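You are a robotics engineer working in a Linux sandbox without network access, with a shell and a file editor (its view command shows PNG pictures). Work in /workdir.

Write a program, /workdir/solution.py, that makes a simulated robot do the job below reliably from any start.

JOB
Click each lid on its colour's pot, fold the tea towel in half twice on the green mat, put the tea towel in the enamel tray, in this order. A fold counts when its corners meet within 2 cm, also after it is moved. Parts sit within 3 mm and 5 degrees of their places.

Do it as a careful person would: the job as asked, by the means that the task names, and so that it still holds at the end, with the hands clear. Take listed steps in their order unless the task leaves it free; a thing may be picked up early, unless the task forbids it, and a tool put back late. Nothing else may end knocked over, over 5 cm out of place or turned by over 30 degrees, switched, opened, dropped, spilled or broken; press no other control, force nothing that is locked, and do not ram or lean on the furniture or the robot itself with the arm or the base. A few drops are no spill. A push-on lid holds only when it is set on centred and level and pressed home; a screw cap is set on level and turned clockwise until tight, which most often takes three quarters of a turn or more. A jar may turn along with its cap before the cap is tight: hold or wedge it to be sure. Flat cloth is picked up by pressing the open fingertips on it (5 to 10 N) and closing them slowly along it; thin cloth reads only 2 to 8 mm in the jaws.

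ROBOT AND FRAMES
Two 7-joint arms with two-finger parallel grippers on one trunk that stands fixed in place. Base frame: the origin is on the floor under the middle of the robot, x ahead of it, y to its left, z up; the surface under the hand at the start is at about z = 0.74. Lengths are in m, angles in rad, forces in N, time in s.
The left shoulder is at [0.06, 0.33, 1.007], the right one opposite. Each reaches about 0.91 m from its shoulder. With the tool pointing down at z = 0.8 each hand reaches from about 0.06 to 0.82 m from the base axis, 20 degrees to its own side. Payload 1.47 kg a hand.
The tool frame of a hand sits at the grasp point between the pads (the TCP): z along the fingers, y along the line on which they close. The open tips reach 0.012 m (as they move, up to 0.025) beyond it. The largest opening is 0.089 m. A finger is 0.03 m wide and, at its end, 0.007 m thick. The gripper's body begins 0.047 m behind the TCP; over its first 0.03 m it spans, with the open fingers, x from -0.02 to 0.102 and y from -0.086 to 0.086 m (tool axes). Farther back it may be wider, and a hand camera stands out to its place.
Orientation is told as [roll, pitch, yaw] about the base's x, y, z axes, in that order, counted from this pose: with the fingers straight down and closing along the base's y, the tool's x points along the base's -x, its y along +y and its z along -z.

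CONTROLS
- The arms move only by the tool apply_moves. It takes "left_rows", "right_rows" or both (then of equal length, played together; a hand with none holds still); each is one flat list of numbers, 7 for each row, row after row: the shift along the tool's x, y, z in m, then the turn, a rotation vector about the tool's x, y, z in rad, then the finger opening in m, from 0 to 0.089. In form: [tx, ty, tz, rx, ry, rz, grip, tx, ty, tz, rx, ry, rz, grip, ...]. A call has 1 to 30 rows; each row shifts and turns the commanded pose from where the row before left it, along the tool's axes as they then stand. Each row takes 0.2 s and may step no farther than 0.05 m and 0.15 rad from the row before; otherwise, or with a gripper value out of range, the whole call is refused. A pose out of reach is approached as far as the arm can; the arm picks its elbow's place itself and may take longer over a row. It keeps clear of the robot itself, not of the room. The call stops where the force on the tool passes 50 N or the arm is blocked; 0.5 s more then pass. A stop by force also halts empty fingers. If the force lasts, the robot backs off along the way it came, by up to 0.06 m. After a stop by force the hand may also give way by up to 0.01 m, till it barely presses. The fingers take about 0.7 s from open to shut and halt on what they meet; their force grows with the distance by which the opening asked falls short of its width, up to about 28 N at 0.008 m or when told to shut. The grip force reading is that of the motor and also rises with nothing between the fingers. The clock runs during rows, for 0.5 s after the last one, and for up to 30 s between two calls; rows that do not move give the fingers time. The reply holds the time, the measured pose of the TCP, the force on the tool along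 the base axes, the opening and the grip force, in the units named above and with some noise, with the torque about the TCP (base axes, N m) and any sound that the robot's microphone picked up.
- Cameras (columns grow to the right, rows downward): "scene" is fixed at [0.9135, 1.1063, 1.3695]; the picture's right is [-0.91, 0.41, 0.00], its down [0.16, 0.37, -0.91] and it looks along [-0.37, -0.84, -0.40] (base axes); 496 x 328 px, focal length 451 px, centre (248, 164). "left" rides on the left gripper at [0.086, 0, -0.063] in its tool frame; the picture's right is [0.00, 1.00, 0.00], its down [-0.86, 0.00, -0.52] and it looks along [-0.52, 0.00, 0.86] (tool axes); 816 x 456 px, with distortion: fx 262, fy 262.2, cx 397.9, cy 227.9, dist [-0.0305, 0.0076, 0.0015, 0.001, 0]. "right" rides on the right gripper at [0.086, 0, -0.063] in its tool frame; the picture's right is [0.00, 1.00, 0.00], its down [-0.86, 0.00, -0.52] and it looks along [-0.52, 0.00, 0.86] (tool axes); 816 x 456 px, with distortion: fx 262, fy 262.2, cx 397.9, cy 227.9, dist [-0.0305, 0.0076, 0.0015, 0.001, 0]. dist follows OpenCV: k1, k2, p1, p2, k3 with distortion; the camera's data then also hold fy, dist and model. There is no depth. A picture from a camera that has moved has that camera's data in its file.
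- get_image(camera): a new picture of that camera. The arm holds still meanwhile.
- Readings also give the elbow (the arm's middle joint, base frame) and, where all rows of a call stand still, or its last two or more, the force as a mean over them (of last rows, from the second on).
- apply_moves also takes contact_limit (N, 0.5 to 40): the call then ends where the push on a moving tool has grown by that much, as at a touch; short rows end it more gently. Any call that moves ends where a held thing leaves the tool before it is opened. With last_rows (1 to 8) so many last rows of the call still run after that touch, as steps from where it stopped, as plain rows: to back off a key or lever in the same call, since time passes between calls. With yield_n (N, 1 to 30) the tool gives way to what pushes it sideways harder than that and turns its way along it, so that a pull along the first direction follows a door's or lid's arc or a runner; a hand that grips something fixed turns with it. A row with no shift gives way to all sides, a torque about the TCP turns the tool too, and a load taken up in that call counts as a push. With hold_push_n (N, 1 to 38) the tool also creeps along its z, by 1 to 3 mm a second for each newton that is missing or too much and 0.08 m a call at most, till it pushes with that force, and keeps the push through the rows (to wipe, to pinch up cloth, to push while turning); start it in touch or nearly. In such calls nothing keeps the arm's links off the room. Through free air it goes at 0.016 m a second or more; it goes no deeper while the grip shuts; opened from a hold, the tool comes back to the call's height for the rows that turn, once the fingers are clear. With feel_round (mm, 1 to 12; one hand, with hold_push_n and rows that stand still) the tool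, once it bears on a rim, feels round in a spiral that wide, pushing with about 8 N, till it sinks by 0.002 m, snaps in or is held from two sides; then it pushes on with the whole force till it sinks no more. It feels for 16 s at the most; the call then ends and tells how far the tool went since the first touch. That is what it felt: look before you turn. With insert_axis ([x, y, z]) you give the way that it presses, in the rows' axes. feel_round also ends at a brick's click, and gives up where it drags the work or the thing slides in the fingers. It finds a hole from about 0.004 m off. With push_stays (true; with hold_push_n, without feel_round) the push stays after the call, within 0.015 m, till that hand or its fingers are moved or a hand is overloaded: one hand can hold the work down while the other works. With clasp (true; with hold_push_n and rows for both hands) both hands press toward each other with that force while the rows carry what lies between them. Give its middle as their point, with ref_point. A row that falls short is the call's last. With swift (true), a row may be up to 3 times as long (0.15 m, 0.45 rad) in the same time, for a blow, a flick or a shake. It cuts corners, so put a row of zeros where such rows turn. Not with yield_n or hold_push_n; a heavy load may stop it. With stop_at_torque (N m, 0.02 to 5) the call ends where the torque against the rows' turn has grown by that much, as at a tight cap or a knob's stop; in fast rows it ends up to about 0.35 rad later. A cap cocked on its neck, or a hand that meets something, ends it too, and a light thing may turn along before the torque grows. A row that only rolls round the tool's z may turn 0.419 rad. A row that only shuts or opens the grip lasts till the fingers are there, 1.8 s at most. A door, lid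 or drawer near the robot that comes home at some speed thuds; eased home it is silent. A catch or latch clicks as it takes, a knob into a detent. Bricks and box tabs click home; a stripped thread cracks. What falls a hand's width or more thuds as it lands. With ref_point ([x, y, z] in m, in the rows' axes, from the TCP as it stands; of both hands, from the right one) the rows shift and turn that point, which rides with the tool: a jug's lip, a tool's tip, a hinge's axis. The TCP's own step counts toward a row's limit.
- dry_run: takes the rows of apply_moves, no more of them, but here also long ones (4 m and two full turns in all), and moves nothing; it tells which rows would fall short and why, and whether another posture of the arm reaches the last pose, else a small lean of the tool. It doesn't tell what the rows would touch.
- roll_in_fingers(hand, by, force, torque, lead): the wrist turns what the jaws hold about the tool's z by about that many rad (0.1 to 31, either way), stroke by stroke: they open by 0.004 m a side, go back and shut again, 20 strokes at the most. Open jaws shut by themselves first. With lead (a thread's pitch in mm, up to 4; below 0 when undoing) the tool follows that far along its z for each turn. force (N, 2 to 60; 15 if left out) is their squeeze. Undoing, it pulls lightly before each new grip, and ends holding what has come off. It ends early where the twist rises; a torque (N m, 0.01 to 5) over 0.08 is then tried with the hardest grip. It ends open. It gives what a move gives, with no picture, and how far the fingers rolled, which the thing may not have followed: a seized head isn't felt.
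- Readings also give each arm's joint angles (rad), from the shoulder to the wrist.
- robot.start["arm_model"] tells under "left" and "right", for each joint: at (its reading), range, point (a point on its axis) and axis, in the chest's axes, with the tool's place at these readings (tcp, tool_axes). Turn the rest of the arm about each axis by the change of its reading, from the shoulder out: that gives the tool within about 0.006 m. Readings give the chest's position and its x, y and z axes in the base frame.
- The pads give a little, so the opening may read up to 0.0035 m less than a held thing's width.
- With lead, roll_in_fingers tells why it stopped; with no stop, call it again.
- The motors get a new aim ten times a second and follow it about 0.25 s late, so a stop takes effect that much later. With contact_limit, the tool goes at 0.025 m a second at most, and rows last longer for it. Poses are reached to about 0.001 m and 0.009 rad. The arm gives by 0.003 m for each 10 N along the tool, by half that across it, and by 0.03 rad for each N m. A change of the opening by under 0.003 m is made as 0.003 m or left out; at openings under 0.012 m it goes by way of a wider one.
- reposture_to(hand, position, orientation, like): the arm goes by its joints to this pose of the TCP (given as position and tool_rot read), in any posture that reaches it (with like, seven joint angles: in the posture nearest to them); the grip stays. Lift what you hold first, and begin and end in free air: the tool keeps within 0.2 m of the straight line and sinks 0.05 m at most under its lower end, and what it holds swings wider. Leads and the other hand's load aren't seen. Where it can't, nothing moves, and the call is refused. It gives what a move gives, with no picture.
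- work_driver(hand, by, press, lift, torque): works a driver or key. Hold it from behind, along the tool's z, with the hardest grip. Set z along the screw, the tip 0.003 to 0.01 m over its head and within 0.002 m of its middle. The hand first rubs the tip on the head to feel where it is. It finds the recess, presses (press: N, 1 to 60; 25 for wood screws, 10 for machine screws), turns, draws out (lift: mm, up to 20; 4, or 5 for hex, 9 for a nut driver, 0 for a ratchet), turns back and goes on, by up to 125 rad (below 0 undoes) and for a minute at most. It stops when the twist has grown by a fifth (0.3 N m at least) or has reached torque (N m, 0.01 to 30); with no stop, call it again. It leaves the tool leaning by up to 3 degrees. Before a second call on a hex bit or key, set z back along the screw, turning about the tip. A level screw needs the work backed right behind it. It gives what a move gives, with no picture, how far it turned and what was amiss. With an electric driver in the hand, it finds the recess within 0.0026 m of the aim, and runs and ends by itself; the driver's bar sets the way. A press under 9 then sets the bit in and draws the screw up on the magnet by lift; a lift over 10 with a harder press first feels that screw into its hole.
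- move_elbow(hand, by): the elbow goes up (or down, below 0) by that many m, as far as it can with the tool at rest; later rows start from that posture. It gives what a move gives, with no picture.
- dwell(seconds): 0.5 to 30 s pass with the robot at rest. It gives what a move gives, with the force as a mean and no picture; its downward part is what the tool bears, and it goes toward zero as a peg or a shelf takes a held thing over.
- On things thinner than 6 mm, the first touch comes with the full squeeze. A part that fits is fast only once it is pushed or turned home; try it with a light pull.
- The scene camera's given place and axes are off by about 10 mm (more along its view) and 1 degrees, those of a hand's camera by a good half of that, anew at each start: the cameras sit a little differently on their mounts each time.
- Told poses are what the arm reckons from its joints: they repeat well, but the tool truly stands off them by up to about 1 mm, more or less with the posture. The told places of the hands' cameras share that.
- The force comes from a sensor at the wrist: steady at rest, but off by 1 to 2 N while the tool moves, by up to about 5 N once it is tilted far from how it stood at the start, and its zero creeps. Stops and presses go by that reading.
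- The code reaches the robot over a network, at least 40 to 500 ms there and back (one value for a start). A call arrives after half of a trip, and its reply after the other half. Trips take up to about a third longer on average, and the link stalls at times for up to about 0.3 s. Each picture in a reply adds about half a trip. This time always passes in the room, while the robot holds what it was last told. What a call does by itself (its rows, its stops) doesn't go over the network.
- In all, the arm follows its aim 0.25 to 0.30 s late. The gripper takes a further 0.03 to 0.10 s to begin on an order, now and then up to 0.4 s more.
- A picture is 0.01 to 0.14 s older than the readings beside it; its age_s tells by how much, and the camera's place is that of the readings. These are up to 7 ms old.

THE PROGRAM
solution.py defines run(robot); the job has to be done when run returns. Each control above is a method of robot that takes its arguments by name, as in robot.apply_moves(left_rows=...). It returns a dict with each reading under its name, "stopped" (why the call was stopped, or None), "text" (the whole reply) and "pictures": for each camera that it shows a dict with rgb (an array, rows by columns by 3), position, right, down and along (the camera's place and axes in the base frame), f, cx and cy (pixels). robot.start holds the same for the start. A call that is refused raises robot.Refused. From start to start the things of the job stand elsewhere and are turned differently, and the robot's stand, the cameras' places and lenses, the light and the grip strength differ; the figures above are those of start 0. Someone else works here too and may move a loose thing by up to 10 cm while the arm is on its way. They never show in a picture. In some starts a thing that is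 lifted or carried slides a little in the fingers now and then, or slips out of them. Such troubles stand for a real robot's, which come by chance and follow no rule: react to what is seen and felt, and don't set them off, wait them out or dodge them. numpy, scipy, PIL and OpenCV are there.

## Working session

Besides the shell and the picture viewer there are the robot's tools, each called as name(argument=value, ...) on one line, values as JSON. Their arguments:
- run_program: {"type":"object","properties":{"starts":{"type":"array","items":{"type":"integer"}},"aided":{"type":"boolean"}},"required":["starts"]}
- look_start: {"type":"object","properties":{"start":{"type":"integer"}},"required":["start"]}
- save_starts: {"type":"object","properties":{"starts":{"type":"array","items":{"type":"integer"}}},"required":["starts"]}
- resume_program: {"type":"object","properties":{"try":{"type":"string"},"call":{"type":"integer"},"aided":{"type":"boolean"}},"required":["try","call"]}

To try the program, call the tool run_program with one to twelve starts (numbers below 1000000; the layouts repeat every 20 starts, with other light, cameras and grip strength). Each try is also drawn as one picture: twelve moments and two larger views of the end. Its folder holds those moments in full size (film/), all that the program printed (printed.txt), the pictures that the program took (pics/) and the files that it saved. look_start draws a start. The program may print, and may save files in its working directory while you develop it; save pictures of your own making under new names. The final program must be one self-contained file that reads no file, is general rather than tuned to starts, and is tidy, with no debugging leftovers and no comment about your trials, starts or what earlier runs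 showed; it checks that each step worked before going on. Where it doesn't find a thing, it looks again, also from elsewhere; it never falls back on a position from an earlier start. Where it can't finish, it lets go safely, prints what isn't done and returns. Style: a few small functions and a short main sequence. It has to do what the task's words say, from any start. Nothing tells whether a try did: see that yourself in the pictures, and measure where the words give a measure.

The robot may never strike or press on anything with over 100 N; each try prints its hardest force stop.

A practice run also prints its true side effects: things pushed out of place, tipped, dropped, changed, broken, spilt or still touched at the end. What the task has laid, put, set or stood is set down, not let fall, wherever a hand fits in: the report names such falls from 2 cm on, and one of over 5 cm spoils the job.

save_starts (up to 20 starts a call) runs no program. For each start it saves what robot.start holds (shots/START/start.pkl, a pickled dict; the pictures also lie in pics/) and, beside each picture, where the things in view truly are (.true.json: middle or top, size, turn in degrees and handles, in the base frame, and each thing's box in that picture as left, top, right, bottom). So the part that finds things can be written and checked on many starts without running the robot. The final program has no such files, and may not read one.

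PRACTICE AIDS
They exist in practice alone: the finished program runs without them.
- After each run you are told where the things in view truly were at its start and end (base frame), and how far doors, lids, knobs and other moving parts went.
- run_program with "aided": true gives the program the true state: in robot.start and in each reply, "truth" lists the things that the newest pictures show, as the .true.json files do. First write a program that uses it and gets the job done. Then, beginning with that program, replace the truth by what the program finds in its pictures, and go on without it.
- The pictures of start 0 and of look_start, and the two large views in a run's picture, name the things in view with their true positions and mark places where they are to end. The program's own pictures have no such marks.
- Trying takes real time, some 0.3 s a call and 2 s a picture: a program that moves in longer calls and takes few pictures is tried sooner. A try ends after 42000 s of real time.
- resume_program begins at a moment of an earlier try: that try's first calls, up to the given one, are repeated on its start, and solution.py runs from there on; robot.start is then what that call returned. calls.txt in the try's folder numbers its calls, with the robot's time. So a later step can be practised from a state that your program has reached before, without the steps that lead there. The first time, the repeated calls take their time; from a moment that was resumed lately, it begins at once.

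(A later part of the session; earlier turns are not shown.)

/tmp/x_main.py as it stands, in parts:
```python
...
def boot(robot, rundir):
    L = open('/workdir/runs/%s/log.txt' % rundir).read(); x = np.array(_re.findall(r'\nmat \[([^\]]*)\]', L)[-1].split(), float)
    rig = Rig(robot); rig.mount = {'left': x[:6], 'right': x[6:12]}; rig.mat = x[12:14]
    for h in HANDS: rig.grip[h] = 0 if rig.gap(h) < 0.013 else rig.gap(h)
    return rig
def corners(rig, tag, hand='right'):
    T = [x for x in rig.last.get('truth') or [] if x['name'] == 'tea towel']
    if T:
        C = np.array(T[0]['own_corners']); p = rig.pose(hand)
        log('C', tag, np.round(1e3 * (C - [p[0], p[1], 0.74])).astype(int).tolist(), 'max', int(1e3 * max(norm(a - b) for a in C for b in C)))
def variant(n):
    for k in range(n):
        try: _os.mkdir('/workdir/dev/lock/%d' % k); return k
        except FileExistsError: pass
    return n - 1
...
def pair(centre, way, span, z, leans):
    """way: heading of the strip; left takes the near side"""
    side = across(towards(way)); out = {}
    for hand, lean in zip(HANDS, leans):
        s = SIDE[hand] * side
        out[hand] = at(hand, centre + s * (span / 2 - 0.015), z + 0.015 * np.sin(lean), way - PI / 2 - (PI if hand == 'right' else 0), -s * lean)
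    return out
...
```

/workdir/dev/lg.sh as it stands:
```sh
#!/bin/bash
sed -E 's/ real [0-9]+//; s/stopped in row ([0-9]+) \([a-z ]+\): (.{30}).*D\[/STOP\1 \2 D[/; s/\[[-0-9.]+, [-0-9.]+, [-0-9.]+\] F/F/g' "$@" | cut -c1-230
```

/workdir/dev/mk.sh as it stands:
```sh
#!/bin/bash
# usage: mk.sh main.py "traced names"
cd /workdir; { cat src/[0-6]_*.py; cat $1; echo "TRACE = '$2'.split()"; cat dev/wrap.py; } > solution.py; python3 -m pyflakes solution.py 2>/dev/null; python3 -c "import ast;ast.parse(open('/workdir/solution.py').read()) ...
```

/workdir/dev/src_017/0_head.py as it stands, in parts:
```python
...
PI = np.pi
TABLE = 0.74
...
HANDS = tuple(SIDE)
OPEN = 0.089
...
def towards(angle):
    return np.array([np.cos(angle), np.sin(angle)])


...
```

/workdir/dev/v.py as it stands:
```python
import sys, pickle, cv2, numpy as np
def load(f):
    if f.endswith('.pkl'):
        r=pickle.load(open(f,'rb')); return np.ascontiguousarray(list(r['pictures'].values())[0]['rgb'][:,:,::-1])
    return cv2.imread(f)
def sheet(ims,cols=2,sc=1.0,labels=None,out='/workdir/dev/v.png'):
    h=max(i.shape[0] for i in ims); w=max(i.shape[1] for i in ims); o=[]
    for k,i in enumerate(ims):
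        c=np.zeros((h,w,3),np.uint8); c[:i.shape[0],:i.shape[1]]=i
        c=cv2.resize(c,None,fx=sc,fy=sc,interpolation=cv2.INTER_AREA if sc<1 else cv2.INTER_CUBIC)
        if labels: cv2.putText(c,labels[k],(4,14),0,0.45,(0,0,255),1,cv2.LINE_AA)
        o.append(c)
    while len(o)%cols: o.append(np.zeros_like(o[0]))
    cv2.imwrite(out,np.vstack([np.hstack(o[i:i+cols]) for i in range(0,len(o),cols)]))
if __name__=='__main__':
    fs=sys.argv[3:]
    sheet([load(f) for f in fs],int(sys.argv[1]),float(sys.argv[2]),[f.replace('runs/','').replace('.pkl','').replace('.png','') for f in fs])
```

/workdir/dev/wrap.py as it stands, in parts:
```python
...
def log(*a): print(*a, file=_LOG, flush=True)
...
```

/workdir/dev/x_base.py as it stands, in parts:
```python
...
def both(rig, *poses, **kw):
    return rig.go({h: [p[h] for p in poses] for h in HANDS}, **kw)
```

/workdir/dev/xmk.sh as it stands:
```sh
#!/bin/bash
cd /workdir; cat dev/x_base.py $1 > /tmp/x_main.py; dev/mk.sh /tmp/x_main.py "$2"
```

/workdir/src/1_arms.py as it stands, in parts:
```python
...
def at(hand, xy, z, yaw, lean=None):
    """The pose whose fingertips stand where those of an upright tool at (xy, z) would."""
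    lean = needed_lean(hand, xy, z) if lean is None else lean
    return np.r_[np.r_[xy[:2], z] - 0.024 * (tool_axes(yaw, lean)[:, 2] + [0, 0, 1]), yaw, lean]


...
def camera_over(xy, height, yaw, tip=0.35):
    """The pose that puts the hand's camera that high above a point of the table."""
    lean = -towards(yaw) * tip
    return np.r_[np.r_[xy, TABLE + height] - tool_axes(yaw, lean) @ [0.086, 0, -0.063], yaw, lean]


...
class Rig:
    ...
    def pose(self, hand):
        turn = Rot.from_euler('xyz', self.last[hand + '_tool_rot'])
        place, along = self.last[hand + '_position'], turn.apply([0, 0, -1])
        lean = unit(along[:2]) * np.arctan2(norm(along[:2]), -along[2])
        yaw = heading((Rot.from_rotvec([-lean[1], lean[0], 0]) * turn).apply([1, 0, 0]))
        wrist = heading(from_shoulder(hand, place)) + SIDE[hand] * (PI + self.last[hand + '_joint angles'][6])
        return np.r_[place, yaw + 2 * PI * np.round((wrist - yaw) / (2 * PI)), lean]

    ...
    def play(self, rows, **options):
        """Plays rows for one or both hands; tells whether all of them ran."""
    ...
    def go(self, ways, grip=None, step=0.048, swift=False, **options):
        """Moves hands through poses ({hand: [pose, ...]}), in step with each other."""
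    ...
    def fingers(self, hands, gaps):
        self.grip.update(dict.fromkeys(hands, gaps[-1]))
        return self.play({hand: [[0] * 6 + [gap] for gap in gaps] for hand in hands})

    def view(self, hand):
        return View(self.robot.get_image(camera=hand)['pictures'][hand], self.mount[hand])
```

View /workdir/dev/v.png

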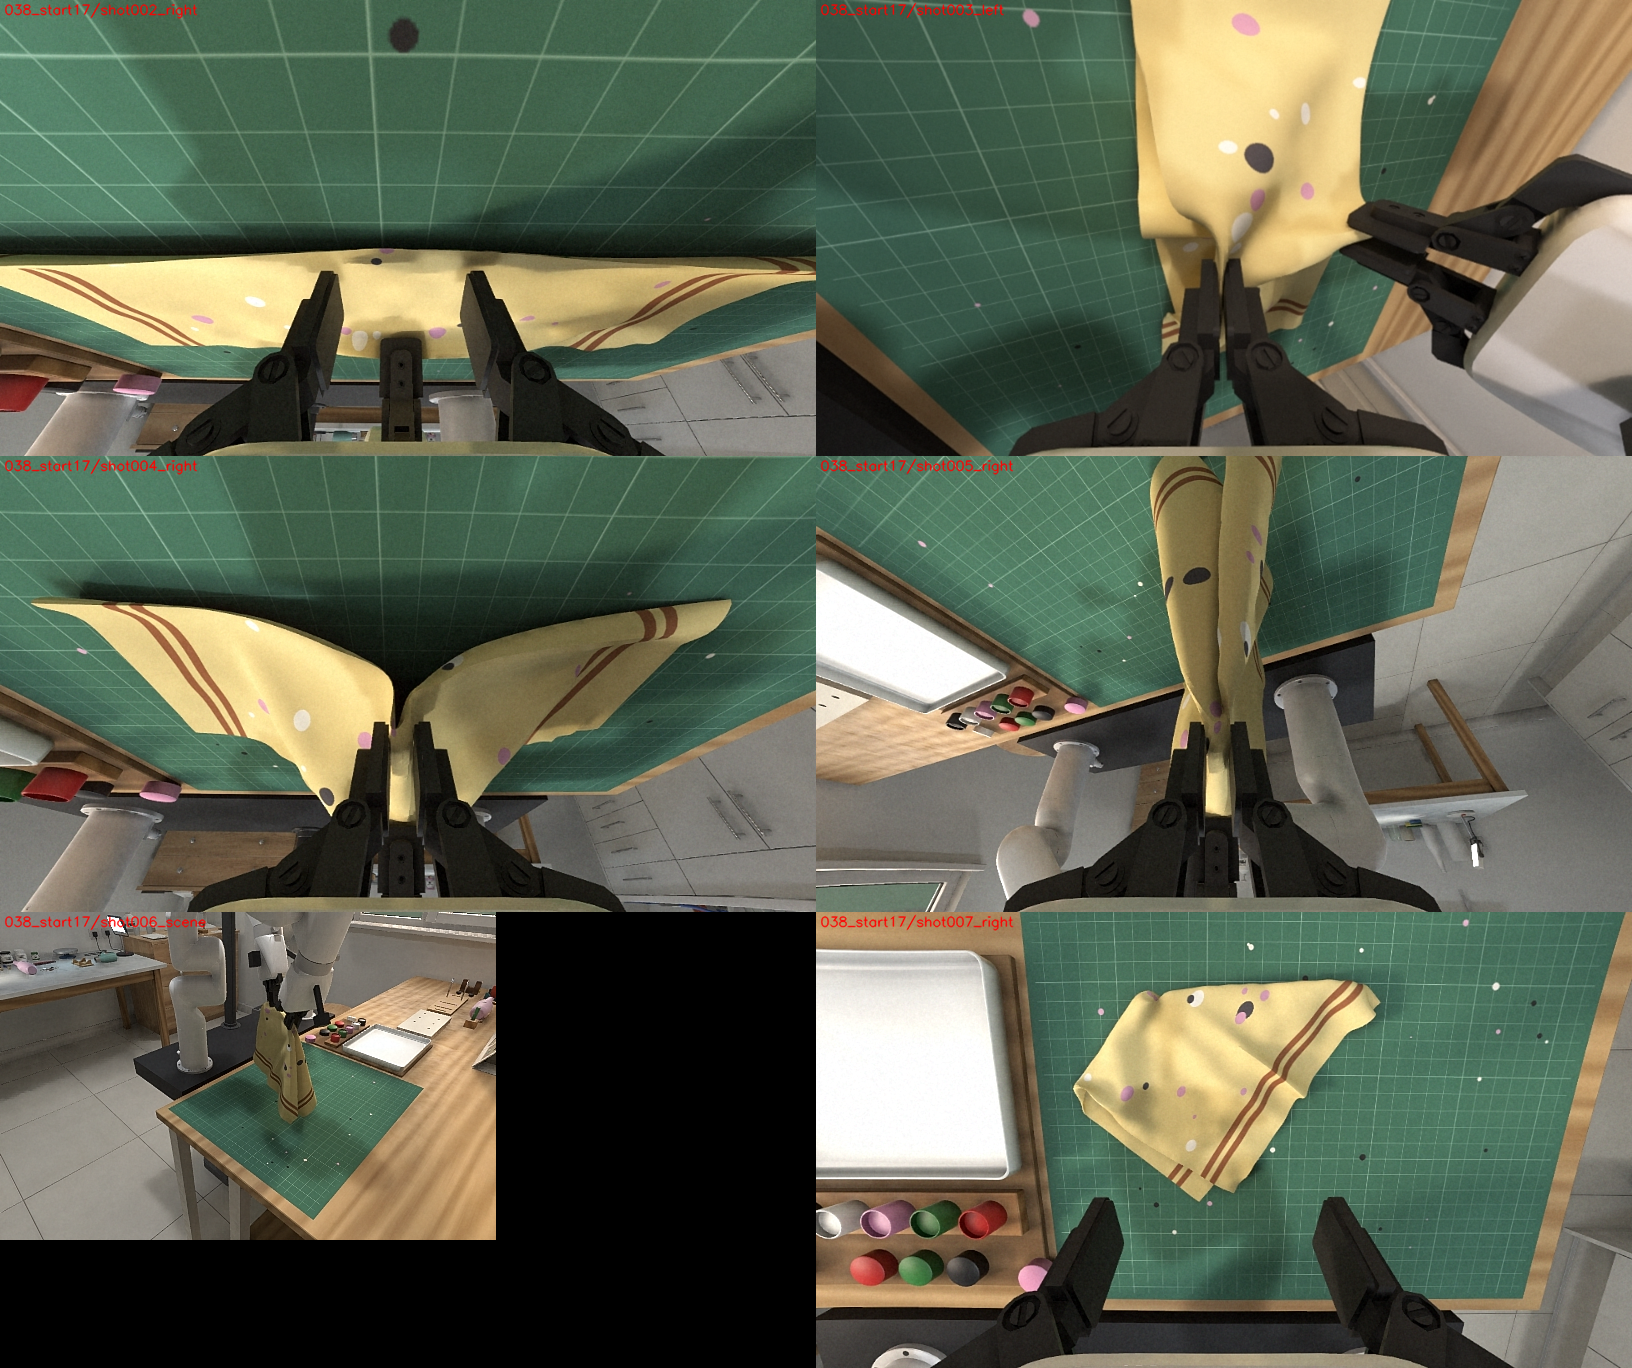

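```bash
cd /workdir; grep -o "real [0-9]*" runs/038_start17/log.txt | tr '\n' ' '; rm -rf dev/lock/*; cat > dev/x1.py <<'EOF'
def close_pressed(rig, hands, start, end, force, settle=3):
    n = max(2, int(round((start - end) / 0.005)))
    gaps = np.r_[[start] * settle, np.linspace(start, end, n + 1)[1:], end]
    rig.grip.update(dict.fromkeys(hands, end))
    rig.play(dict.fromkeys(hands, [[0.0002 * (-1) ** k, 0, 0, 0, 0, 0, g] for k, g in enumerate(gaps)]), hold_push_n=force)
def run(robot):
    rig = boot(robot, '017_start17'); v = variant(3)
    O, stop, force = [(0.076, 0.024, 8), (0.087, 0.034, 8), (0.076, 0.024, 18)][v]; log('variant', O, stop, force)
    W, way = np.array([0.4508, -0.2125]), 1.5747
    rig.go({'right': [at('right', (0.5, -0.5), 1.0, -PI)], 'left': [pair(W, way, 0.124, 0.84, (0.3, 0))['left']]}, swift=True, grip=O)
    rig.go({'left': [pair(W, way, 0.124, 0.767, (0.3, 0))['left']]}, step=0.03); corners(rig, 'down', 'left')
    close_pressed(rig, ['left'], O, O - 0.025, force); corners(rig, 'half', 'left'); rig.view('left')
    close_pressed(rig, ['left'], O - 0.025, stop, force, 1); corners(rig, 'stop', 'left'); rig.view('left')
    rig.go({'left': [rig.pose('left') + [0, 0, 0.004, 0, 0, 0]]})
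    rig.fingers(['left'], [0.014, 0]); corners(rig, 'shut', 'left')
    rig.go({'left': [rig.pose('left') + [0, 0, 0.07, 0, 0, 0]]}); corners(rig, 'lifted', 'left'); rig.view('left')
EOF
dev/xmk.sh dev/x1.py ""
```

```text
real 8 real 7 real 9 real 49 real 26 real 61 real 47 real 121 real 34 real 34 real 51 real 53 real 27 real 16 real 8 real 10 
```

resume_program(try="021_start17", call=71, aided=true)

```text
start 17: the program ran to its end; ended at 199 s after 10 calls; force stops 0; side effects: paint towel is still touched; picture: runs/039_start17/film.png
truly, at the start (base frame, m): pot lid middle [0.257, 0.208, 0.757], turned -90.0 degrees; pot lid middle [0.261, 0.44, 0.754], turned -105.0 degrees; pot lid middle [0.247, 0.117, 0.757], turned 129.0 degrees; pot lid middle [0.257, 0.27, 0.757], turned -90.0 degrees; pot lid middle [0.257, 0.332, 0.757], turned -90.0 degrees; tea towel middle [0.331, -0.399, 0.759], its own corners [[0.323, -0.362, 0.741], [0.451, -0.472, 0.743], [0.372, -0.424, 0.793], [0.21, -0.346, 0.741]], 25% lying open; green mat top [0.45, -0.22, 0.74], turned 90.0 degrees; enamel tray top [0.5, 0.27, 0.753], turned -90.0 degrees; drying rack middle [0.53, 0.615, 0.754], turned -90.0 degrees; enamel tray middle [0.5, 0.27, 0.761], turned -90.0 degrees
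truly, at the end (base frame, m): pot lid middle [0.257, 0.208, 0.757], turned -90.0 degrees; pot lid middle [0.261, 0.44, 0.754], turned -105.0 degrees; pot lid middle [0.247, 0.117, 0.757], turned 129.0 degrees; pot lid middle [0.257, 0.27, 0.757], turned -90.0 degrees; pot lid middle [0.257, 0.332, 0.757], turned -90.0 degrees; tea towel middle [0.433, -0.202, 0.76], its own corners [[0.338, -0.04, 0.743], [0.341, -0.347, 0.742], [0.345, -0.358, 0.741], [0.344, -0.042, 0.741]], 40% lying open; green mat top [0.45, -0.22, 0.74], turned 90.0 degrees; enamel tray top [0.5, 0.27, 0.753], turned -90.0 degrees
```

```bash
cd /workdir; dev/lg.sh runs/039_start17/log.txt;  python3 dev/v.py 2 1 runs/039_start17/shot*.pkl
```

```text
variant 0.076 0.024 8
  #1 t=178.9 l [0.3959, -0.2129, 0.8442] F[0.3, -0.3, 0.0] gap 0.0760 0.0 r [0.4997, -0.4979, 1.0026] F[-0.1, 0.0, 0.0] gap 0.0760 0.0   D[6, 8, 436, 438, 442, 432] Z[3, 1, 1, 1]
  #2 t=181.2 l [0.3956, -0.2134, 0.7706] F[0.3, -0.1, 0.1] gap 0.0760 0.1   D[6, 8, 436, 438, 442, 432] Z[3, 1, 1, 1]
C down [[-22, 234, 3], [-20, -202, 1], [-14, -208, 1], [-17, 230, 1]] max 442
  #3 t=184.9 l [0.3995, -0.2158, 0.7679] F[0.8, -0.3, 9.2] gap 0.0492 2.2 {'hold_push_n': 8}  D[6, 8, 405, 409, 412, 402] Z[3, 1, 1, 1]
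C half [[-40, 218, 3], [-32, -187, 1], [-27, -194, 1], [-35, 215, 1]] max 412
  #4 shot001_left [[0.36, 0.002, 0.743], [0.368, -0.403, 0.741], [0.373, -0.41, 0.741], [0.365, -0.001, 0.741]] open 0.49 d [6, 8, 405, 409, 412, 402]
  #5 t=188.3 l [0.3986, -0.2163, 0.7701] F[1.3, -1.5, 8.9] gap 0.0223 2.1 {'hold_push_n': 8}  D[6, 8, 373, 377, 380, 370] Z[3, 1, 1, 1]
C stop [[-50, 203, 3], [-45, -170, 1], [-40, -177, 1], [-45, 200, 1]] max 380
  #6 shot002_left [[0.349, -0.013, 0.743], [0.354, -0.386, 0.741], [0.359, -0.393, 0.741], [0.354, -0.016, 0.741]] open 0.47 d [6, 8, 373, 377, 380, 370]
  #7 t=190.1 l [0.3982, -0.2151, 0.7702] F[1.3, -1.5, 5.0] gap 0.0223 0.7   D[6, 8, 373, 377, 380, 370] Z[3, 1, 1, 1]
  #8 t=196.5 l [0.3978, -0.2141, 0.7699] F[0.4, -0.3, 5.5] gap 0.0053 6.3   D[7, 8, 361, 367, 369, 359] Z[3, 1, 1, 1]
C shut [[-51, 200, 3], [-49, -161, 1], [-45, -169, 1], [-44, 198, 1]] max 369
  #9 t=198.0 l [0.3975, -0.2129, 0.8362] F[0.2, -0.2, -0.2] gap 0.0048 4.9   D[6, 11, 307, 316, 318, 305] Z[3, 2, 1, 1]
C lifted [[-60, 173, 3], [-56, -134, 2], [-53, -145, 1], [-54, 171, 1]] max 318
  #10 shot003_left [[0.338, -0.04, 0.743], [0.341, -0.347, 0.742], [0.345, -0.358, 0.741], [0.344, -0.042, 0.741]] open 0.40 d [6, 11, 307, 316, 318, 305]
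```

View /workdir/dev/v.png

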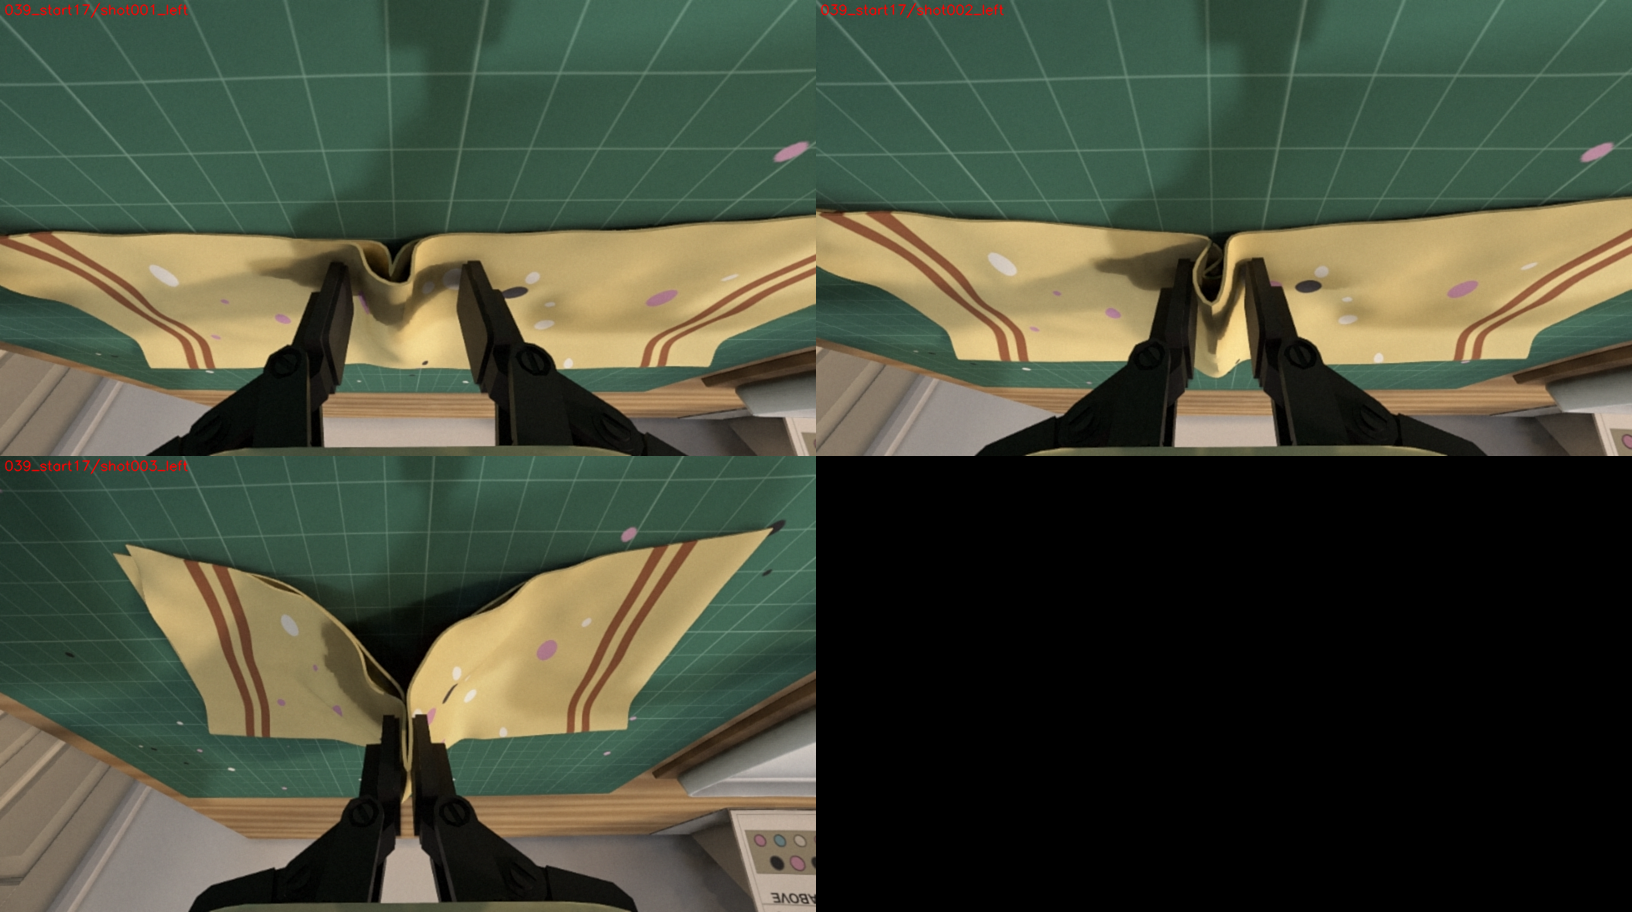

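```bash
cd /workdir; cat >> dev/x_base.py <<'EOF'
def close_pressed(rig, hands, start, end, force, settle=3):
    n = max(2, int(round((start - end) / 0.005)))
    gaps = np.r_[[start] * settle, np.linspace(start, end, n + 1)[1:], end]
    rig.grip.update(dict.fromkeys(hands, end))
    rig.play(dict.fromkeys(hands, [[0.0002 * (-1) ** k, 0, 0, 0, 0, 0, g] for k, g in enumerate(gaps)]), hold_push_n=force)
EOF
cat > dev/x1.py <<'EOF'
def run(robot):
    rig = boot(robot, '017_start17')
    W, way = np.array([0.4508, -0.2125]), 1.5747
    L, S, O = (0.25, 0.25), 0.124, 0.076
    both(rig, pair(W, way - 0.4, 0.3, 0.92, L), pair(W, way, S, 0.82, L), swift=True, grip=O)
    both(rig, pair(W, way, S, 0.767, L), step=0.03)
    close_pressed(rig, HANDS, O, 0.024, 8); corners(rig, 'pinched'); rig.view('left'); rig.view('right')
    rig.go({h: [rig.pose(h) + [0, 0, 0.005, 0, 0, 0]] for h in HANDS})
    rig.fingers(HANDS, [0.014, 0]); corners(rig, 'shut')
    both(rig, pair(W, way, S, 0.83, L)); corners(rig, 'lifted'); rig.view('left')
    lay = way - 0.45; d = towards(lay); E = np.array([0.52, rig.mat[1] + 0.2]); M = (0.35, 0.35)
    both(rig, pair(W, way - 0.15, S, 0.9, M), pair(W, lay, S, 1.02, M), pair(E - 0.29 * d, lay, S, 1.02, M)); corners(rig, 'hang'); rig.view('left')
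    L = (0.2, 0.25)
    both(rig, *[pair(E - b * d, lay, S, TABLE + h, l) for b, h, l in ((0.28, 0.245, M), (0.04, 0.055, L), (0, 0.037, L))]); corners(rig, 'land'); rig.view('left')
    rig.fingers(HANDS, [0.028]); corners(rig, 'opened')
    both(rig, pair(E + 0.02 * d, lay, S, 0.8, L), step=0.015); corners(rig, 'released'); rig.view('left')
    both(rig, pair(E, lay, 0.35, 0.92, L), swift=True)
    rig.go({'left': [at('left', (0.35, 0.3), 1.0, PI / 2)], 'right': [camera_over(E - 0.1 * d, 0.3, -PI)]}, swift=True, grip=OPEN); rig.view('right')
EOF
dev/xmk.sh dev/x1.py ""
```

```text
(no output)
```

resume_program(try="021_start17", call=71, aided=true)

```text
start 17: the program ran to its end; ended at 216 s after 19 calls; force stops 0; side effects: none; picture: runs/040_start17/film.png
truly, at the start (base frame, m): pot lid middle [0.257, 0.208, 0.757], turned -90.0 degrees; pot lid middle [0.261, 0.44, 0.754], turned -105.0 degrees; pot lid middle [0.247, 0.117, 0.757], turned 129.0 degrees; pot lid middle [0.257, 0.27, 0.757], turned -90.0 degrees; pot lid middle [0.257, 0.332, 0.757], turned -90.0 degrees; tea towel middle [0.331, -0.399, 0.759], its own corners [[0.323, -0.362, 0.741], [0.451, -0.472, 0.743], [0.372, -0.424, 0.793], [0.21, -0.346, 0.741]], 25% lying open; green mat top [0.45, -0.22, 0.74], turned 90.0 degrees; enamel tray top [0.5, 0.27, 0.753], turned -90.0 degrees; drying rack middle [0.53, 0.615, 0.754], turned -90.0 degrees; enamel tray middle [0.5, 0.27, 0.761], turned -90.0 degrees
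truly, at the end (base frame, m): pot lid middle [0.257, 0.208, 0.757], turned -90.0 degrees; pot lid middle [0.261, 0.44, 0.754], turned -105.0 degrees; pot lid middle [0.247, 0.117, 0.757], turned 129.0 degrees; pot lid middle [0.257, 0.27, 0.757], turned -90.0 degrees; pot lid middle [0.257, 0.332, 0.757], turned -90.0 degrees; tea towel middle [0.491, -0.087, 0.744], its own corners [[0.378, -0.157, 0.741], [0.385, -0.142, 0.746], [0.386, -0.151, 0.743], [0.384, -0.173, 0.741]], 27% lying open; green mat top [0.45, -0.22, 0.74], turned 90.0 degrees; enamel tray top [0.5, 0.27, 0.753], turned -90.0 degrees; finger paint set middle [0.335, 0.27, 0.769], turned -90.0 degrees; finger paint board middle [0.425, 0.27, 0.744], turned -90.0 degrees; enamel tray middle [0.5, 0.27, 0.761], turned -90.0 degrees; drying rack middle [0.53, 0.615, 0.754], turned -90.0 degrees
```

```bash
cd /workdir; dev/lg.sh runs/040_start17/log.txt;  python3 dev/v.py 2 0.9 runs/040_start17/shot*.pkl
```

```text
  #1 t=179.4 l [0.3973, -0.2129, 0.8249] F[0.5, -0.2, 0.2] gap 0.0760 0.0 r [0.5044, -0.2117, 0.8244] F[0.4, -0.3, 0.2] gap 0.0760 0.0   D[6, 8, 436, 438, 442, 432] Z[3, 1, 1, 1]
  #2 t=181.6 l [0.3966, -0.2135, 0.7685] F[0.2, -0.2, 0.1] gap 0.0760 0.0 r [0.5032, -0.2123, 0.7699] F[0.3, 0.0, 0.2] gap 0.0760 0.1   D[6, 8, 436, 438, 442, 432] Z[3, 1, 1, 1]
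  #3 t=185.6 l [0.399, -0.2149, 0.7702] F[0.4, 1.2, 8.9] gap 0.0223 1.5 r [0.5039, -0.2101, 0.7691] F[0.3, 1.2, 9.5] gap 0.0221 1.0 {'hold_push_n': 8}  D[6, 8, 380, 382, 386, 376] Z[3, 1, 1, 1]
C pinched [[-136, 200, 3], [-123, -180, 1], [-117, -186, 1], [-131, 196, 1]] max 386
  #4 shot001_left [[0.368, -0.01, 0.743], [0.381, -0.39, 0.741], [0.387, -0.396, 0.741], [0.373, -0.014, 0.741]] open 0.45 d [6, 8, 380, 382, 386, 376]
  #5 shot002_right [[0.368, -0.01, 0.743], [0.381, -0.39, 0.741], [0.387, -0.396, 0.741], [0.373, -0.014, 0.741]] open 0.45 d [6, 8, 380, 382, 386, 376]
  #6 t=188.3 l [0.3979, -0.2134, 0.7706] F[0.8, -0.7, 2.1] gap 0.0216 0.3 r [0.5017, -0.2119, 0.7697] F[0.6, 0.1, 1.1] gap 0.0216 0.4   D[6, 8, 379, 381, 385, 375] Z[3, 1, 1, 1]
  #7 t=195.0 l [0.3976, -0.2128, 0.77] F[0.6, 0.2, 2.7] gap 0.0048 7.5 r [0.502, -0.2111, 0.772] F[-1.1, 0.0, 4.9] gap 0.0060 16.6   D[6, 11, 370, 376, 379, 367] Z[3, 2, 1, 1]
C shut [[-127, 200, 3], [-121, -170, 2], [-114, -179, 1], [-122, 197, 1]] max 379
  #8 t=197.0 l [0.3982, -0.2138, 0.8321] F[0.7, -0.1, 0.0] gap 0.0048 7.1 r [0.5037, -0.2133, 0.8304] F[0.1, -0.2, 0.1] gap 0.0040 28.2   D[6, 11, 324, 330, 333, 321] Z[3, 2, 1, 1]
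C lifted [[-119, 179, 3], [-121, -145, 2], [-114, -154, 1], [-114, 176, 1]] max 333
  #9 shot003_left [[0.385, -0.034, 0.743], [0.383, -0.358, 0.742], [0.39, -0.367, 0.741], [0.39, -0.037, 0.741]] open 0.38 d [6, 11, 324, 330, 333, 321]
  #10 t=200.8 l [0.3466, -0.2522, 1.0235] F[0.3, -0.2, 0.1] gap 0.0048 6.6 r [0.4446, -0.3019, 1.0245] F[0.0, -0.3, 0.3] gap 0.0040 27.5   D[10, 16, 42, 31, 31, 45] Z[55, 92, 79, 52]
C hang [[-111, 45, 55], [-127, 32, 92], [-119, 26, 79], [-106, 36, 52]] max 45
  #11 shot004_left [[0.353, -0.217, 0.798], [0.33, -0.242, 0.832], [0.346, -0.238, 0.818], [0.357, -0.226, 0.793]] open 0.06 d [11, 21, 48, 29, 29, 50]
  #12 t=204.2 l [0.4722, 0.0045, 0.7803] F[0.7, -0.9, 1.3] gap 0.0048 7.8 r [0.569, -0.0403, 0.7796] F[-0.4, -0.3, 1.4] gap 0.0040 27.4   D[17, 10, 17, 21, 9, 31] Z[1, 6, 3, 1]
C land [[-191, -117, 1], [-184, -102, 6], [-183, -112, 3], [-185, -133, 1]] max 31
  #13 shot005_left [[0.378, -0.156, 0.741], [0.385, -0.142, 0.746], [0.386, -0.151, 0.743], [0.384, -0.173, 0.741]] open 0.24 d [18, 9, 16, 22, 9, 31]
  #14 t=207.2 l [0.4725, 0.0038, 0.7792] F[0.1, 0.0, 0.0] gap 0.0281 0.1 r [0.5678, -0.0402, 0.7795] F[0.2, 0.0, 0.4] gap 0.0281 0.0   D[17, 9, 17, 22, 10, 31] Z[1, 6, 3, 1]
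C opened [[-190, -117, 1], [-183, -102, 6], [-182, -111, 3], [-184, -133, 1]] max 31
  #15 t=208.9 l [0.4811, 0.0241, 0.8023] F[0.0, -0.3, 0.3] gap 0.0281 0.1 r [0.576, -0.0202, 0.8034] F[0.2, -0.2, 0.3] gap 0.0281 0.0   D[17, 9, 17, 22, 10, 31] Z[1, 6, 3, 1]
C released [[-198, -137, 1], [-191, -122, 6], [-190, -131, 3], [-192, -153, 1]] max 31
  #16 shot006_left [[0.378, -0.157, 0.741], [0.385, -0.142, 0.746], [0.386, -0.151, 0.743], [0.384, -0.173, 0.741]] open 0.27 d [17, 9, 17, 22, 10, 31]
  #17 t=211.6 l [0.3718, 0.0534, 0.9229] F[0.1, 0.0, 0.0] gap 0.0281 0.2 r [0.6707, -0.0889, 0.923] F[0.1, 0.0, 0.1] gap 0.0281 0.0   D[17, 9, 17, 22, 10, 31] Z[1, 6, 3, 1]
  #18 t=214.8 l [0.3501, 0.3009, 0.9999] F[-0.1, -0.1, 0.1] gap 0.0888 0.1 r [0.4175, -0.1073, 0.9504] F[-0.5, 0.0, -0.7] gap 0.0888 0.1   D[17, 9, 17, 22, 10, 31] Z[1, 6, 3, 1]
  #19 shot007_right [[0.378, -0.157, 0.741], [0.385, -0.142, 0.746], [0.386, -0.151, 0.743], [0.384, -0.173, 0.741]] open 0.27 d [17, 9, 17, 22, 10, 31]
```

View /workdir/dev/v.png

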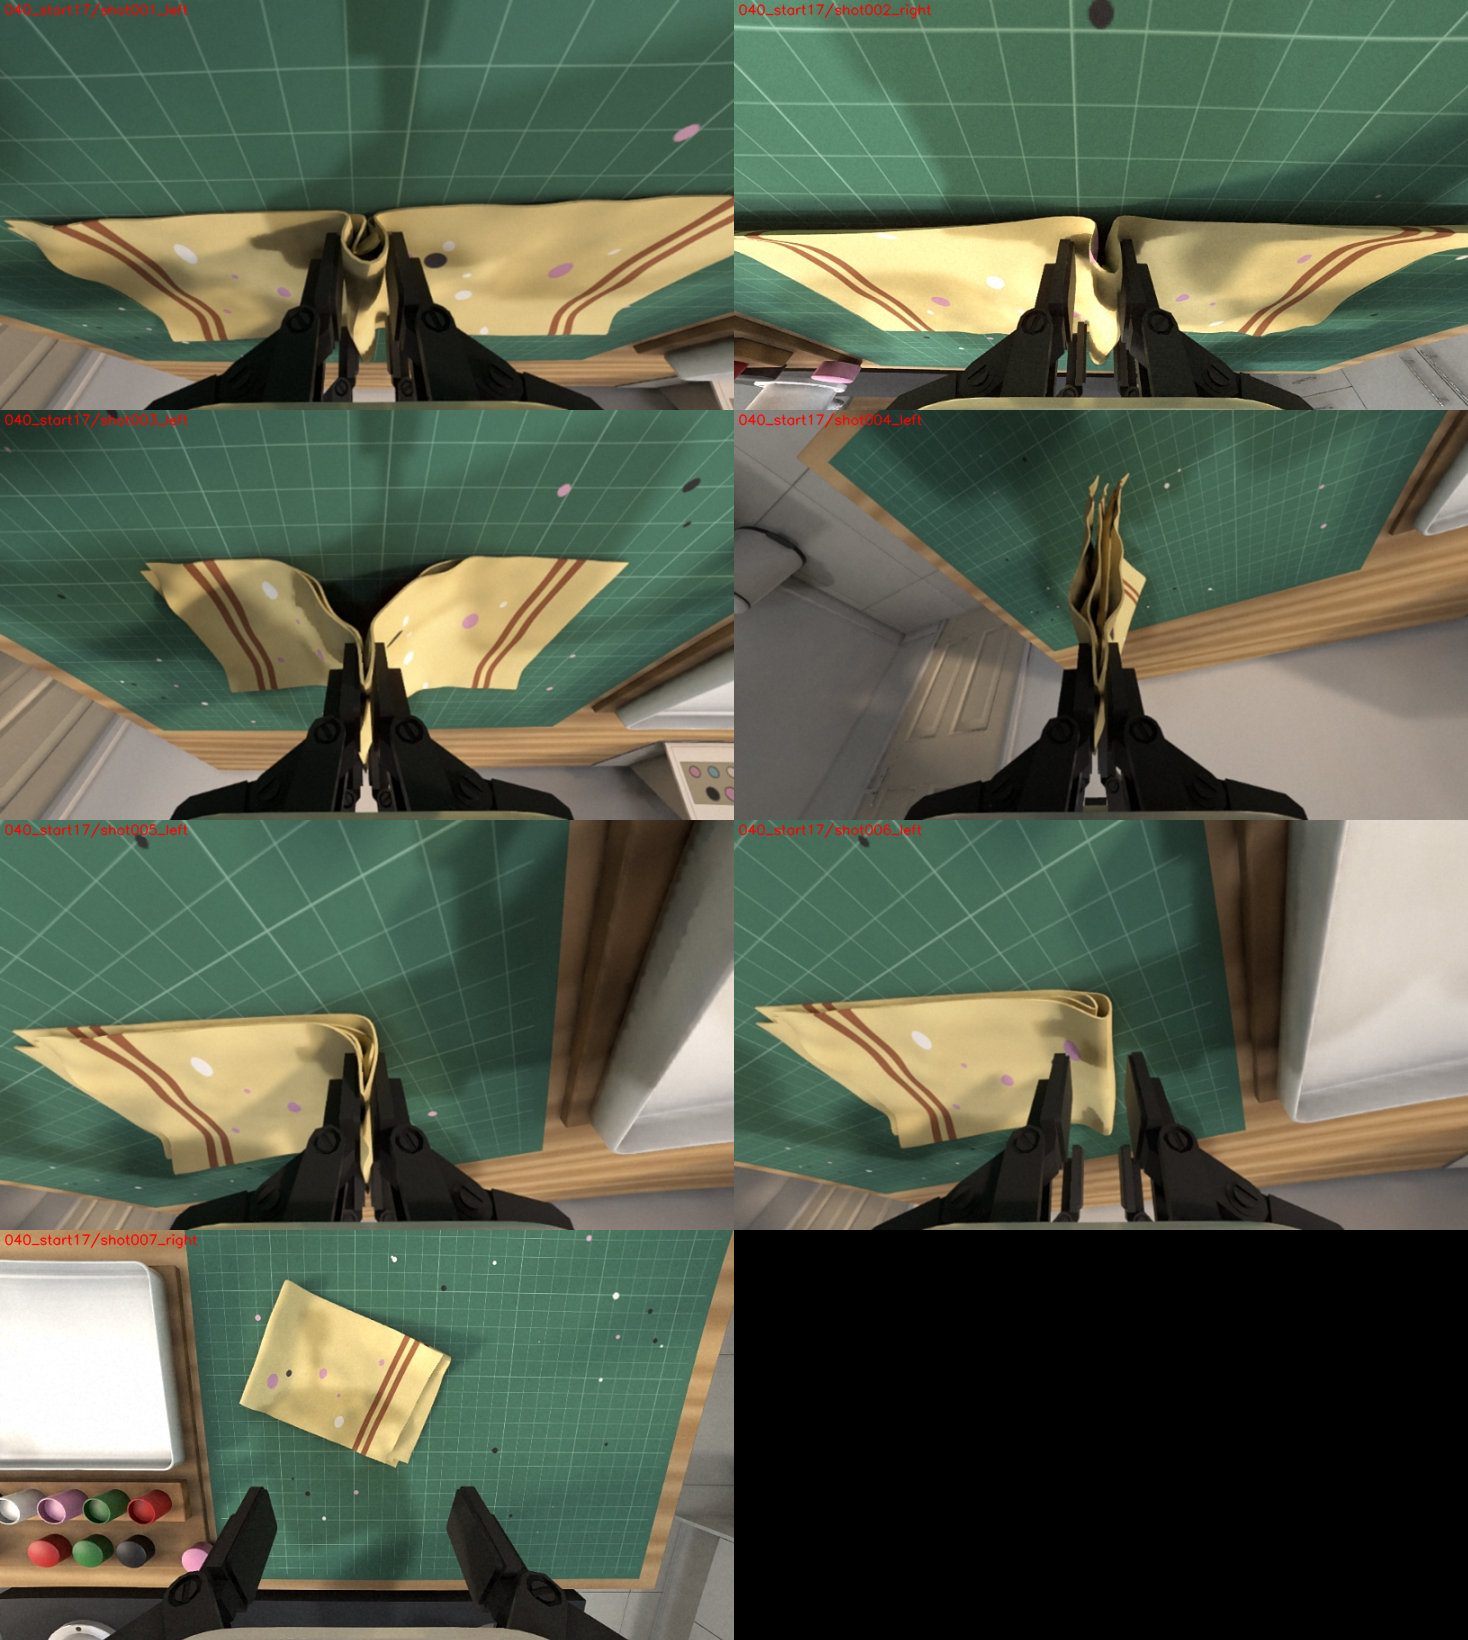

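```bash
cd /workdir; for r in 021 022 026 027 028 029 030 031 032 033 034 038 039 040; do d=runs/${r}_start17; echo $r $(stat -c %y $d/solution.py | cut -c12-19) $(stat -c %y $d/film.png | cut -c12-19) own $(grep -o "real [0-9]*" $d/log.txt | awk '{s+=$2} END {print s}'); done; tail -12 runs/040_start17/calls.txt | cut -c1-150; python3 - <<'EOF'
import pickle
r=pickle.load(open('/workdir/runs/040_start17/shot007_right.pkl','rb'))
print([t for t in r['truth'] if t['name']=='tea towel'])
EOF
cat src/4_towel_sight.py; python3 dev/t_pack.py 1 040_start17:7
```

```text
021 14:56:41 00:00:00 own 885
022 16:13:17 00:00:00 own 150
026 16:52:18 00:00:00 own 787
027 17:32:38 00:00:00 own 1674
028 18:08:48 00:00:00 own 261
029 18:27:09 00:00:00 own 940
030 18:50:24 00:00:00 own 1047
031 19:35:26 00:00:00 own 390
032 20:05:10 00:00:00 own 286
033 20:20:10 00:00:00 own 365
034 20:29:21 00:00:00 own 13
038 01:32:38 00:00:00 own 561
039 02:41:44 00:00:00 own 140
040 02:45:49 00:00:00 own 287
79 197.0 s apply_moves
80 197.5 s get_image
81 200.8 s apply_moves
82 201.2 s get_image
83 204.2 s apply_moves
84 204.6 s get_image
85 207.2 s apply_moves
86 208.9 s apply_moves
87 209.4 s get_image
88 211.6 s apply_moves
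89 214.8 s apply_moves
90 215.3 s get_image
[{'name': 'tea towel', 'centre': [0.491, -0.087, 0.744], 'corners': [[0.384, -0.173, 0.741], [0.522, -0.219, 0.741], [0.604, -0.021, 0.742], [0.463, 0.039, 0.748]], 'top_z': 0.767, 'own_corners': [[0.378, -0.157, 0.741], [0.385, -0.142, 0.746], [0.386, -0.151, 0.743], [0.384, -0.173, 0.741]], 'lies_open': 0.27}]
# ---------------------------------------------------------------- seeing the towel

LONG, SHORT = 0.433, 0.313      # the towel's edges
STRIPES = 0.038                 # how far its pairs of stripes run from the short edges
CELL = 0.002
Tip = namedtuple('Tip', 'index place inward sharp clean long_edge')


def towel_outline(view, middle, half, z, mat):
    """The towel's outline within a box, anticlockwise and evenly spaced; empty if it isn't there."""
    cells = grid(middle - half, middle + half, CELL)
    red, blue = view.tint[..., 0], view.tint[..., 1]
    yellow = opened((blue < -0.22) & (red > -0.12) & (red < -0.41 * blue) & (view.light > 20), 1)
    yellow = view.read(yellow, cells, z) > 0.5
    not_mat = view.read((red > -0.15) & (view.light > 12), cells, z) > 0.5
    on_mat = (abs(cells - mat) < MAT_HALF - 0.008).all(-1) & (cells[..., 1] < mat[1] + 0.28)
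    body = biggest(closed(yellow, 6))
    nearby = morphed(body, cv2.MORPH_DILATE, 20)
    mask = biggest(opened(closed(not_mat & np.where(on_mat, nearby, body) | body & yellow, 1), 1))
    if mask.sum() * CELL ** 2 < 0.005:
        return np.zeros((0, 2))
    points = cells[0, 0] + border(mask)[:, ::-1] * CELL
    points = (points + np.roll(points, 1, 0) + np.roll(points, -1, 0)) / 3
    run = np.cumsum(norm(points - np.roll(points, 1, 0), axis=1))
    points = np.stack([np.interp(np.arange(0, run[-1], CELL), run, p, period=run[-1]) for p in points.T], 1)
    return points if cv2.contourArea(points.astype(np.float32), True) > 0 else points[::-1]


def area(outline):
    return cv2.contourArea(outline.astype(np.float32))


def fit_line(points):
    """Middle, direction (first to last) and scatter of points along a line."""
    middle = points.mean(0)
    _, sizes, axes = np.linalg.svd(points - middle, full_matrices=False)
    return middle, axes[0] * np.sign(axes[0] @ (points[-1] - points[0])), sizes[1] / np.sqrt(len(points))


def striped(view, corner, short_edge, long_edge):
    """0 to 1: how clearly the stripes run beside this edge of a corner."""
    spots = grid((0.006, -0.03), (0.04, 0.031), CELL) + [0, STRIPES]
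    redness = np.median(view.read(view.tint[..., 0], corner + spots @ [short_edge, long_edge], TABLE + 0.004), 0)
    return np.clip((redness[10:21].mean() - max(redness[:7].mean(), redness[-6:].mean())) / 0.08, 0, 1)


def tips(outline, view):
    """The points that jut out; 'clean' rates each as a true corner that lies flat."""
    def opening(span):
        ahead, behind = unit(np.roll(outline, -span, 0) - outline), unit(np.roll(outline, span, 0) - outline)
        return (heading(behind.T) - heading(ahead.T)) % (2 * PI), unit(ahead + behind)

    jut, inward = 0.7 * opening(10)[0] + 0.3 * opening(25)[0], opening(15)[1]
    found = []
    for i in np.flatnonzero((jut < 2.55) & (jut == np.min([np.roll(jut, k) for k in range(-14, 15)], 0))):
        (p, a, scatter_a), (q, b, scatter_b) = [
            fit_line(np.take(outline, i + way * np.arange(4, 22), 0, mode='wrap')) for way in (1, -1)]
        square, long_edge, corner = bell(a @ b, 0.35), a, outline[i]
        if square > 0.1:
            corner = p + a * np.linalg.solve(np.c_[a, -b], q - p)[0]
            square *= bell(max(scatter_a, scatter_b), 0.0025) * bell(norm(corner - outline[i]), 0.015)
            marks = striped(view, corner, a, b), striped(view, corner, b, a)
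            square, long_edge = square * abs(marks[0] - marks[1]), b if marks[0] > marks[1] else a
        found.append(Tip(i, outline[i], inward[i], np.clip(2.55 - jut[i], 0, 1), square, long_edge))
    return found


def lies_beyond(outline, pair):
    """Whether the towel lies on the far side of the line between two tips."""
    return (outline.mean(0) - pair['left'].place) @ across(pair['right'].place - pair['left'].place) > 0


def best_pair(outline, found):
    """The tips for the two hands: the ends of a long edge if possible, else far-flung ones."""
    def rating(pair):
        left, right = pair['left'], pair['right']
        span, way = norm(right.place - left.place), unit(right.place - left.place)
        overreach = sum(max(norm(from_shoulder(hand, pinch_point(pair[hand]))) - 0.71, 0) for hand in HANDS)
        if span < 0.33 or overreach > 0.04 or way[1] > -0.3:
            return 0
        between = np.roll(outline, -left.index, 0)[:(right.index - left.index) % len(outline)]
        straight = bell(np.percentile(abs((between - left.place) @ across(way)), 80), 0.02)
        pointing = left.clean * bell(norm(left.long_edge - way), 0.3) + right.clean * bell(norm(right.long_edge + way), 0.3)
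        edge = (3 if lies_beyond(outline, pair) else 1.5) * pointing + 2 * straight
        return edge * bell(span - 0.42, 0.09) + 0.2 * (left.sharp + right.sharp) + 8 * (min(span, 0.5) - 0.38) - 20 * overreach

    pair = max(({'left': left, 'right': right} for left in found for right in found), key=rating, default=None)
    return pair if pair and rating(pair) > 0.3 else None


def pinch_point(tip, inset=0.024):
    return tip.place + inset * tip.inward


Sheet = namedtuple('Sheet', 'middle along length widths near far')


def as_sheet(outline):
    """The outline taken as a rectangle: 'along' is its long axis (leftward), and 'widths' and 'near'
    give its width and its near edge's points at even steps from the right end to the left."""
    _, (a, b), turn = cv2.minAreaRect(outline.astype(np.float32))
    along = towards(np.radians(turn) + (PI / 2 if b > a else 0))
    along *= np.sign(along[1] or 1)
    away = -across(along)
    s, t = outline @ along, outline @ away
    ends = np.percentile(s, [4, 96])
    stations = np.linspace(ends[0] + 0.025, ends[1] - 0.025, 21)
    near, far = np.array([[f(t[abs(s - k) < 0.003]) for k in stations] for f in (np.min, np.max)])
    middle = ends.mean() * along + np.median(near + far) / 2 * away
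    edges = [np.outer(stations, along) + np.outer(edge, away) for edge in (near, far)]
    return Sheet(middle, along, ends[1] - ends[0], far - near, *edges)


def exit_point(outline, start, way):
    """Where the line from start along way leaves the outline."""
    close = abs((outline - start) @ across(way)) < 0.012
    reach = (outline[close] - start) @ way
    return start + way * np.median(reach[reach > reach.max() - 0.01])


def sheet_corners(outline):
    """The corners of a spread towel as {(hand, edge): (tip, inward, shortfall)}; edge is -1 near, 1 far.
    The shortfall is how far the tip stays inside the rectangle that the towel's edges mark."""
    def misfit(x):
        local = (outline - x[:2]) @ np.c_[across(towards(x[2])), towards(x[2])]
        return softened((abs(local) - [SHORT / 2, LONG / 2]).max(1) / 0.002)

    sheet = as_sheet(outline)
    x = least_squares(misfit, np.r_[sheet.middle, heading(sheet.along)], x_scale=0.003).x
    found = {}
    for hand in HANDS:
        for edge in (-1, 1):
            sideways, forward = SIDE[hand] * towards(x[2]), -edge * across(towards(x[2]))
            outward = unit(sideways + forward)
            beyond = (outline - x[:2] - sideways * LONG / 2 - forward * SHORT / 2) @ outward
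            found[hand, edge] = outline[beyond > beyond.max() - 0.002].mean(0), -outward, -beyond.max()
    return found
```

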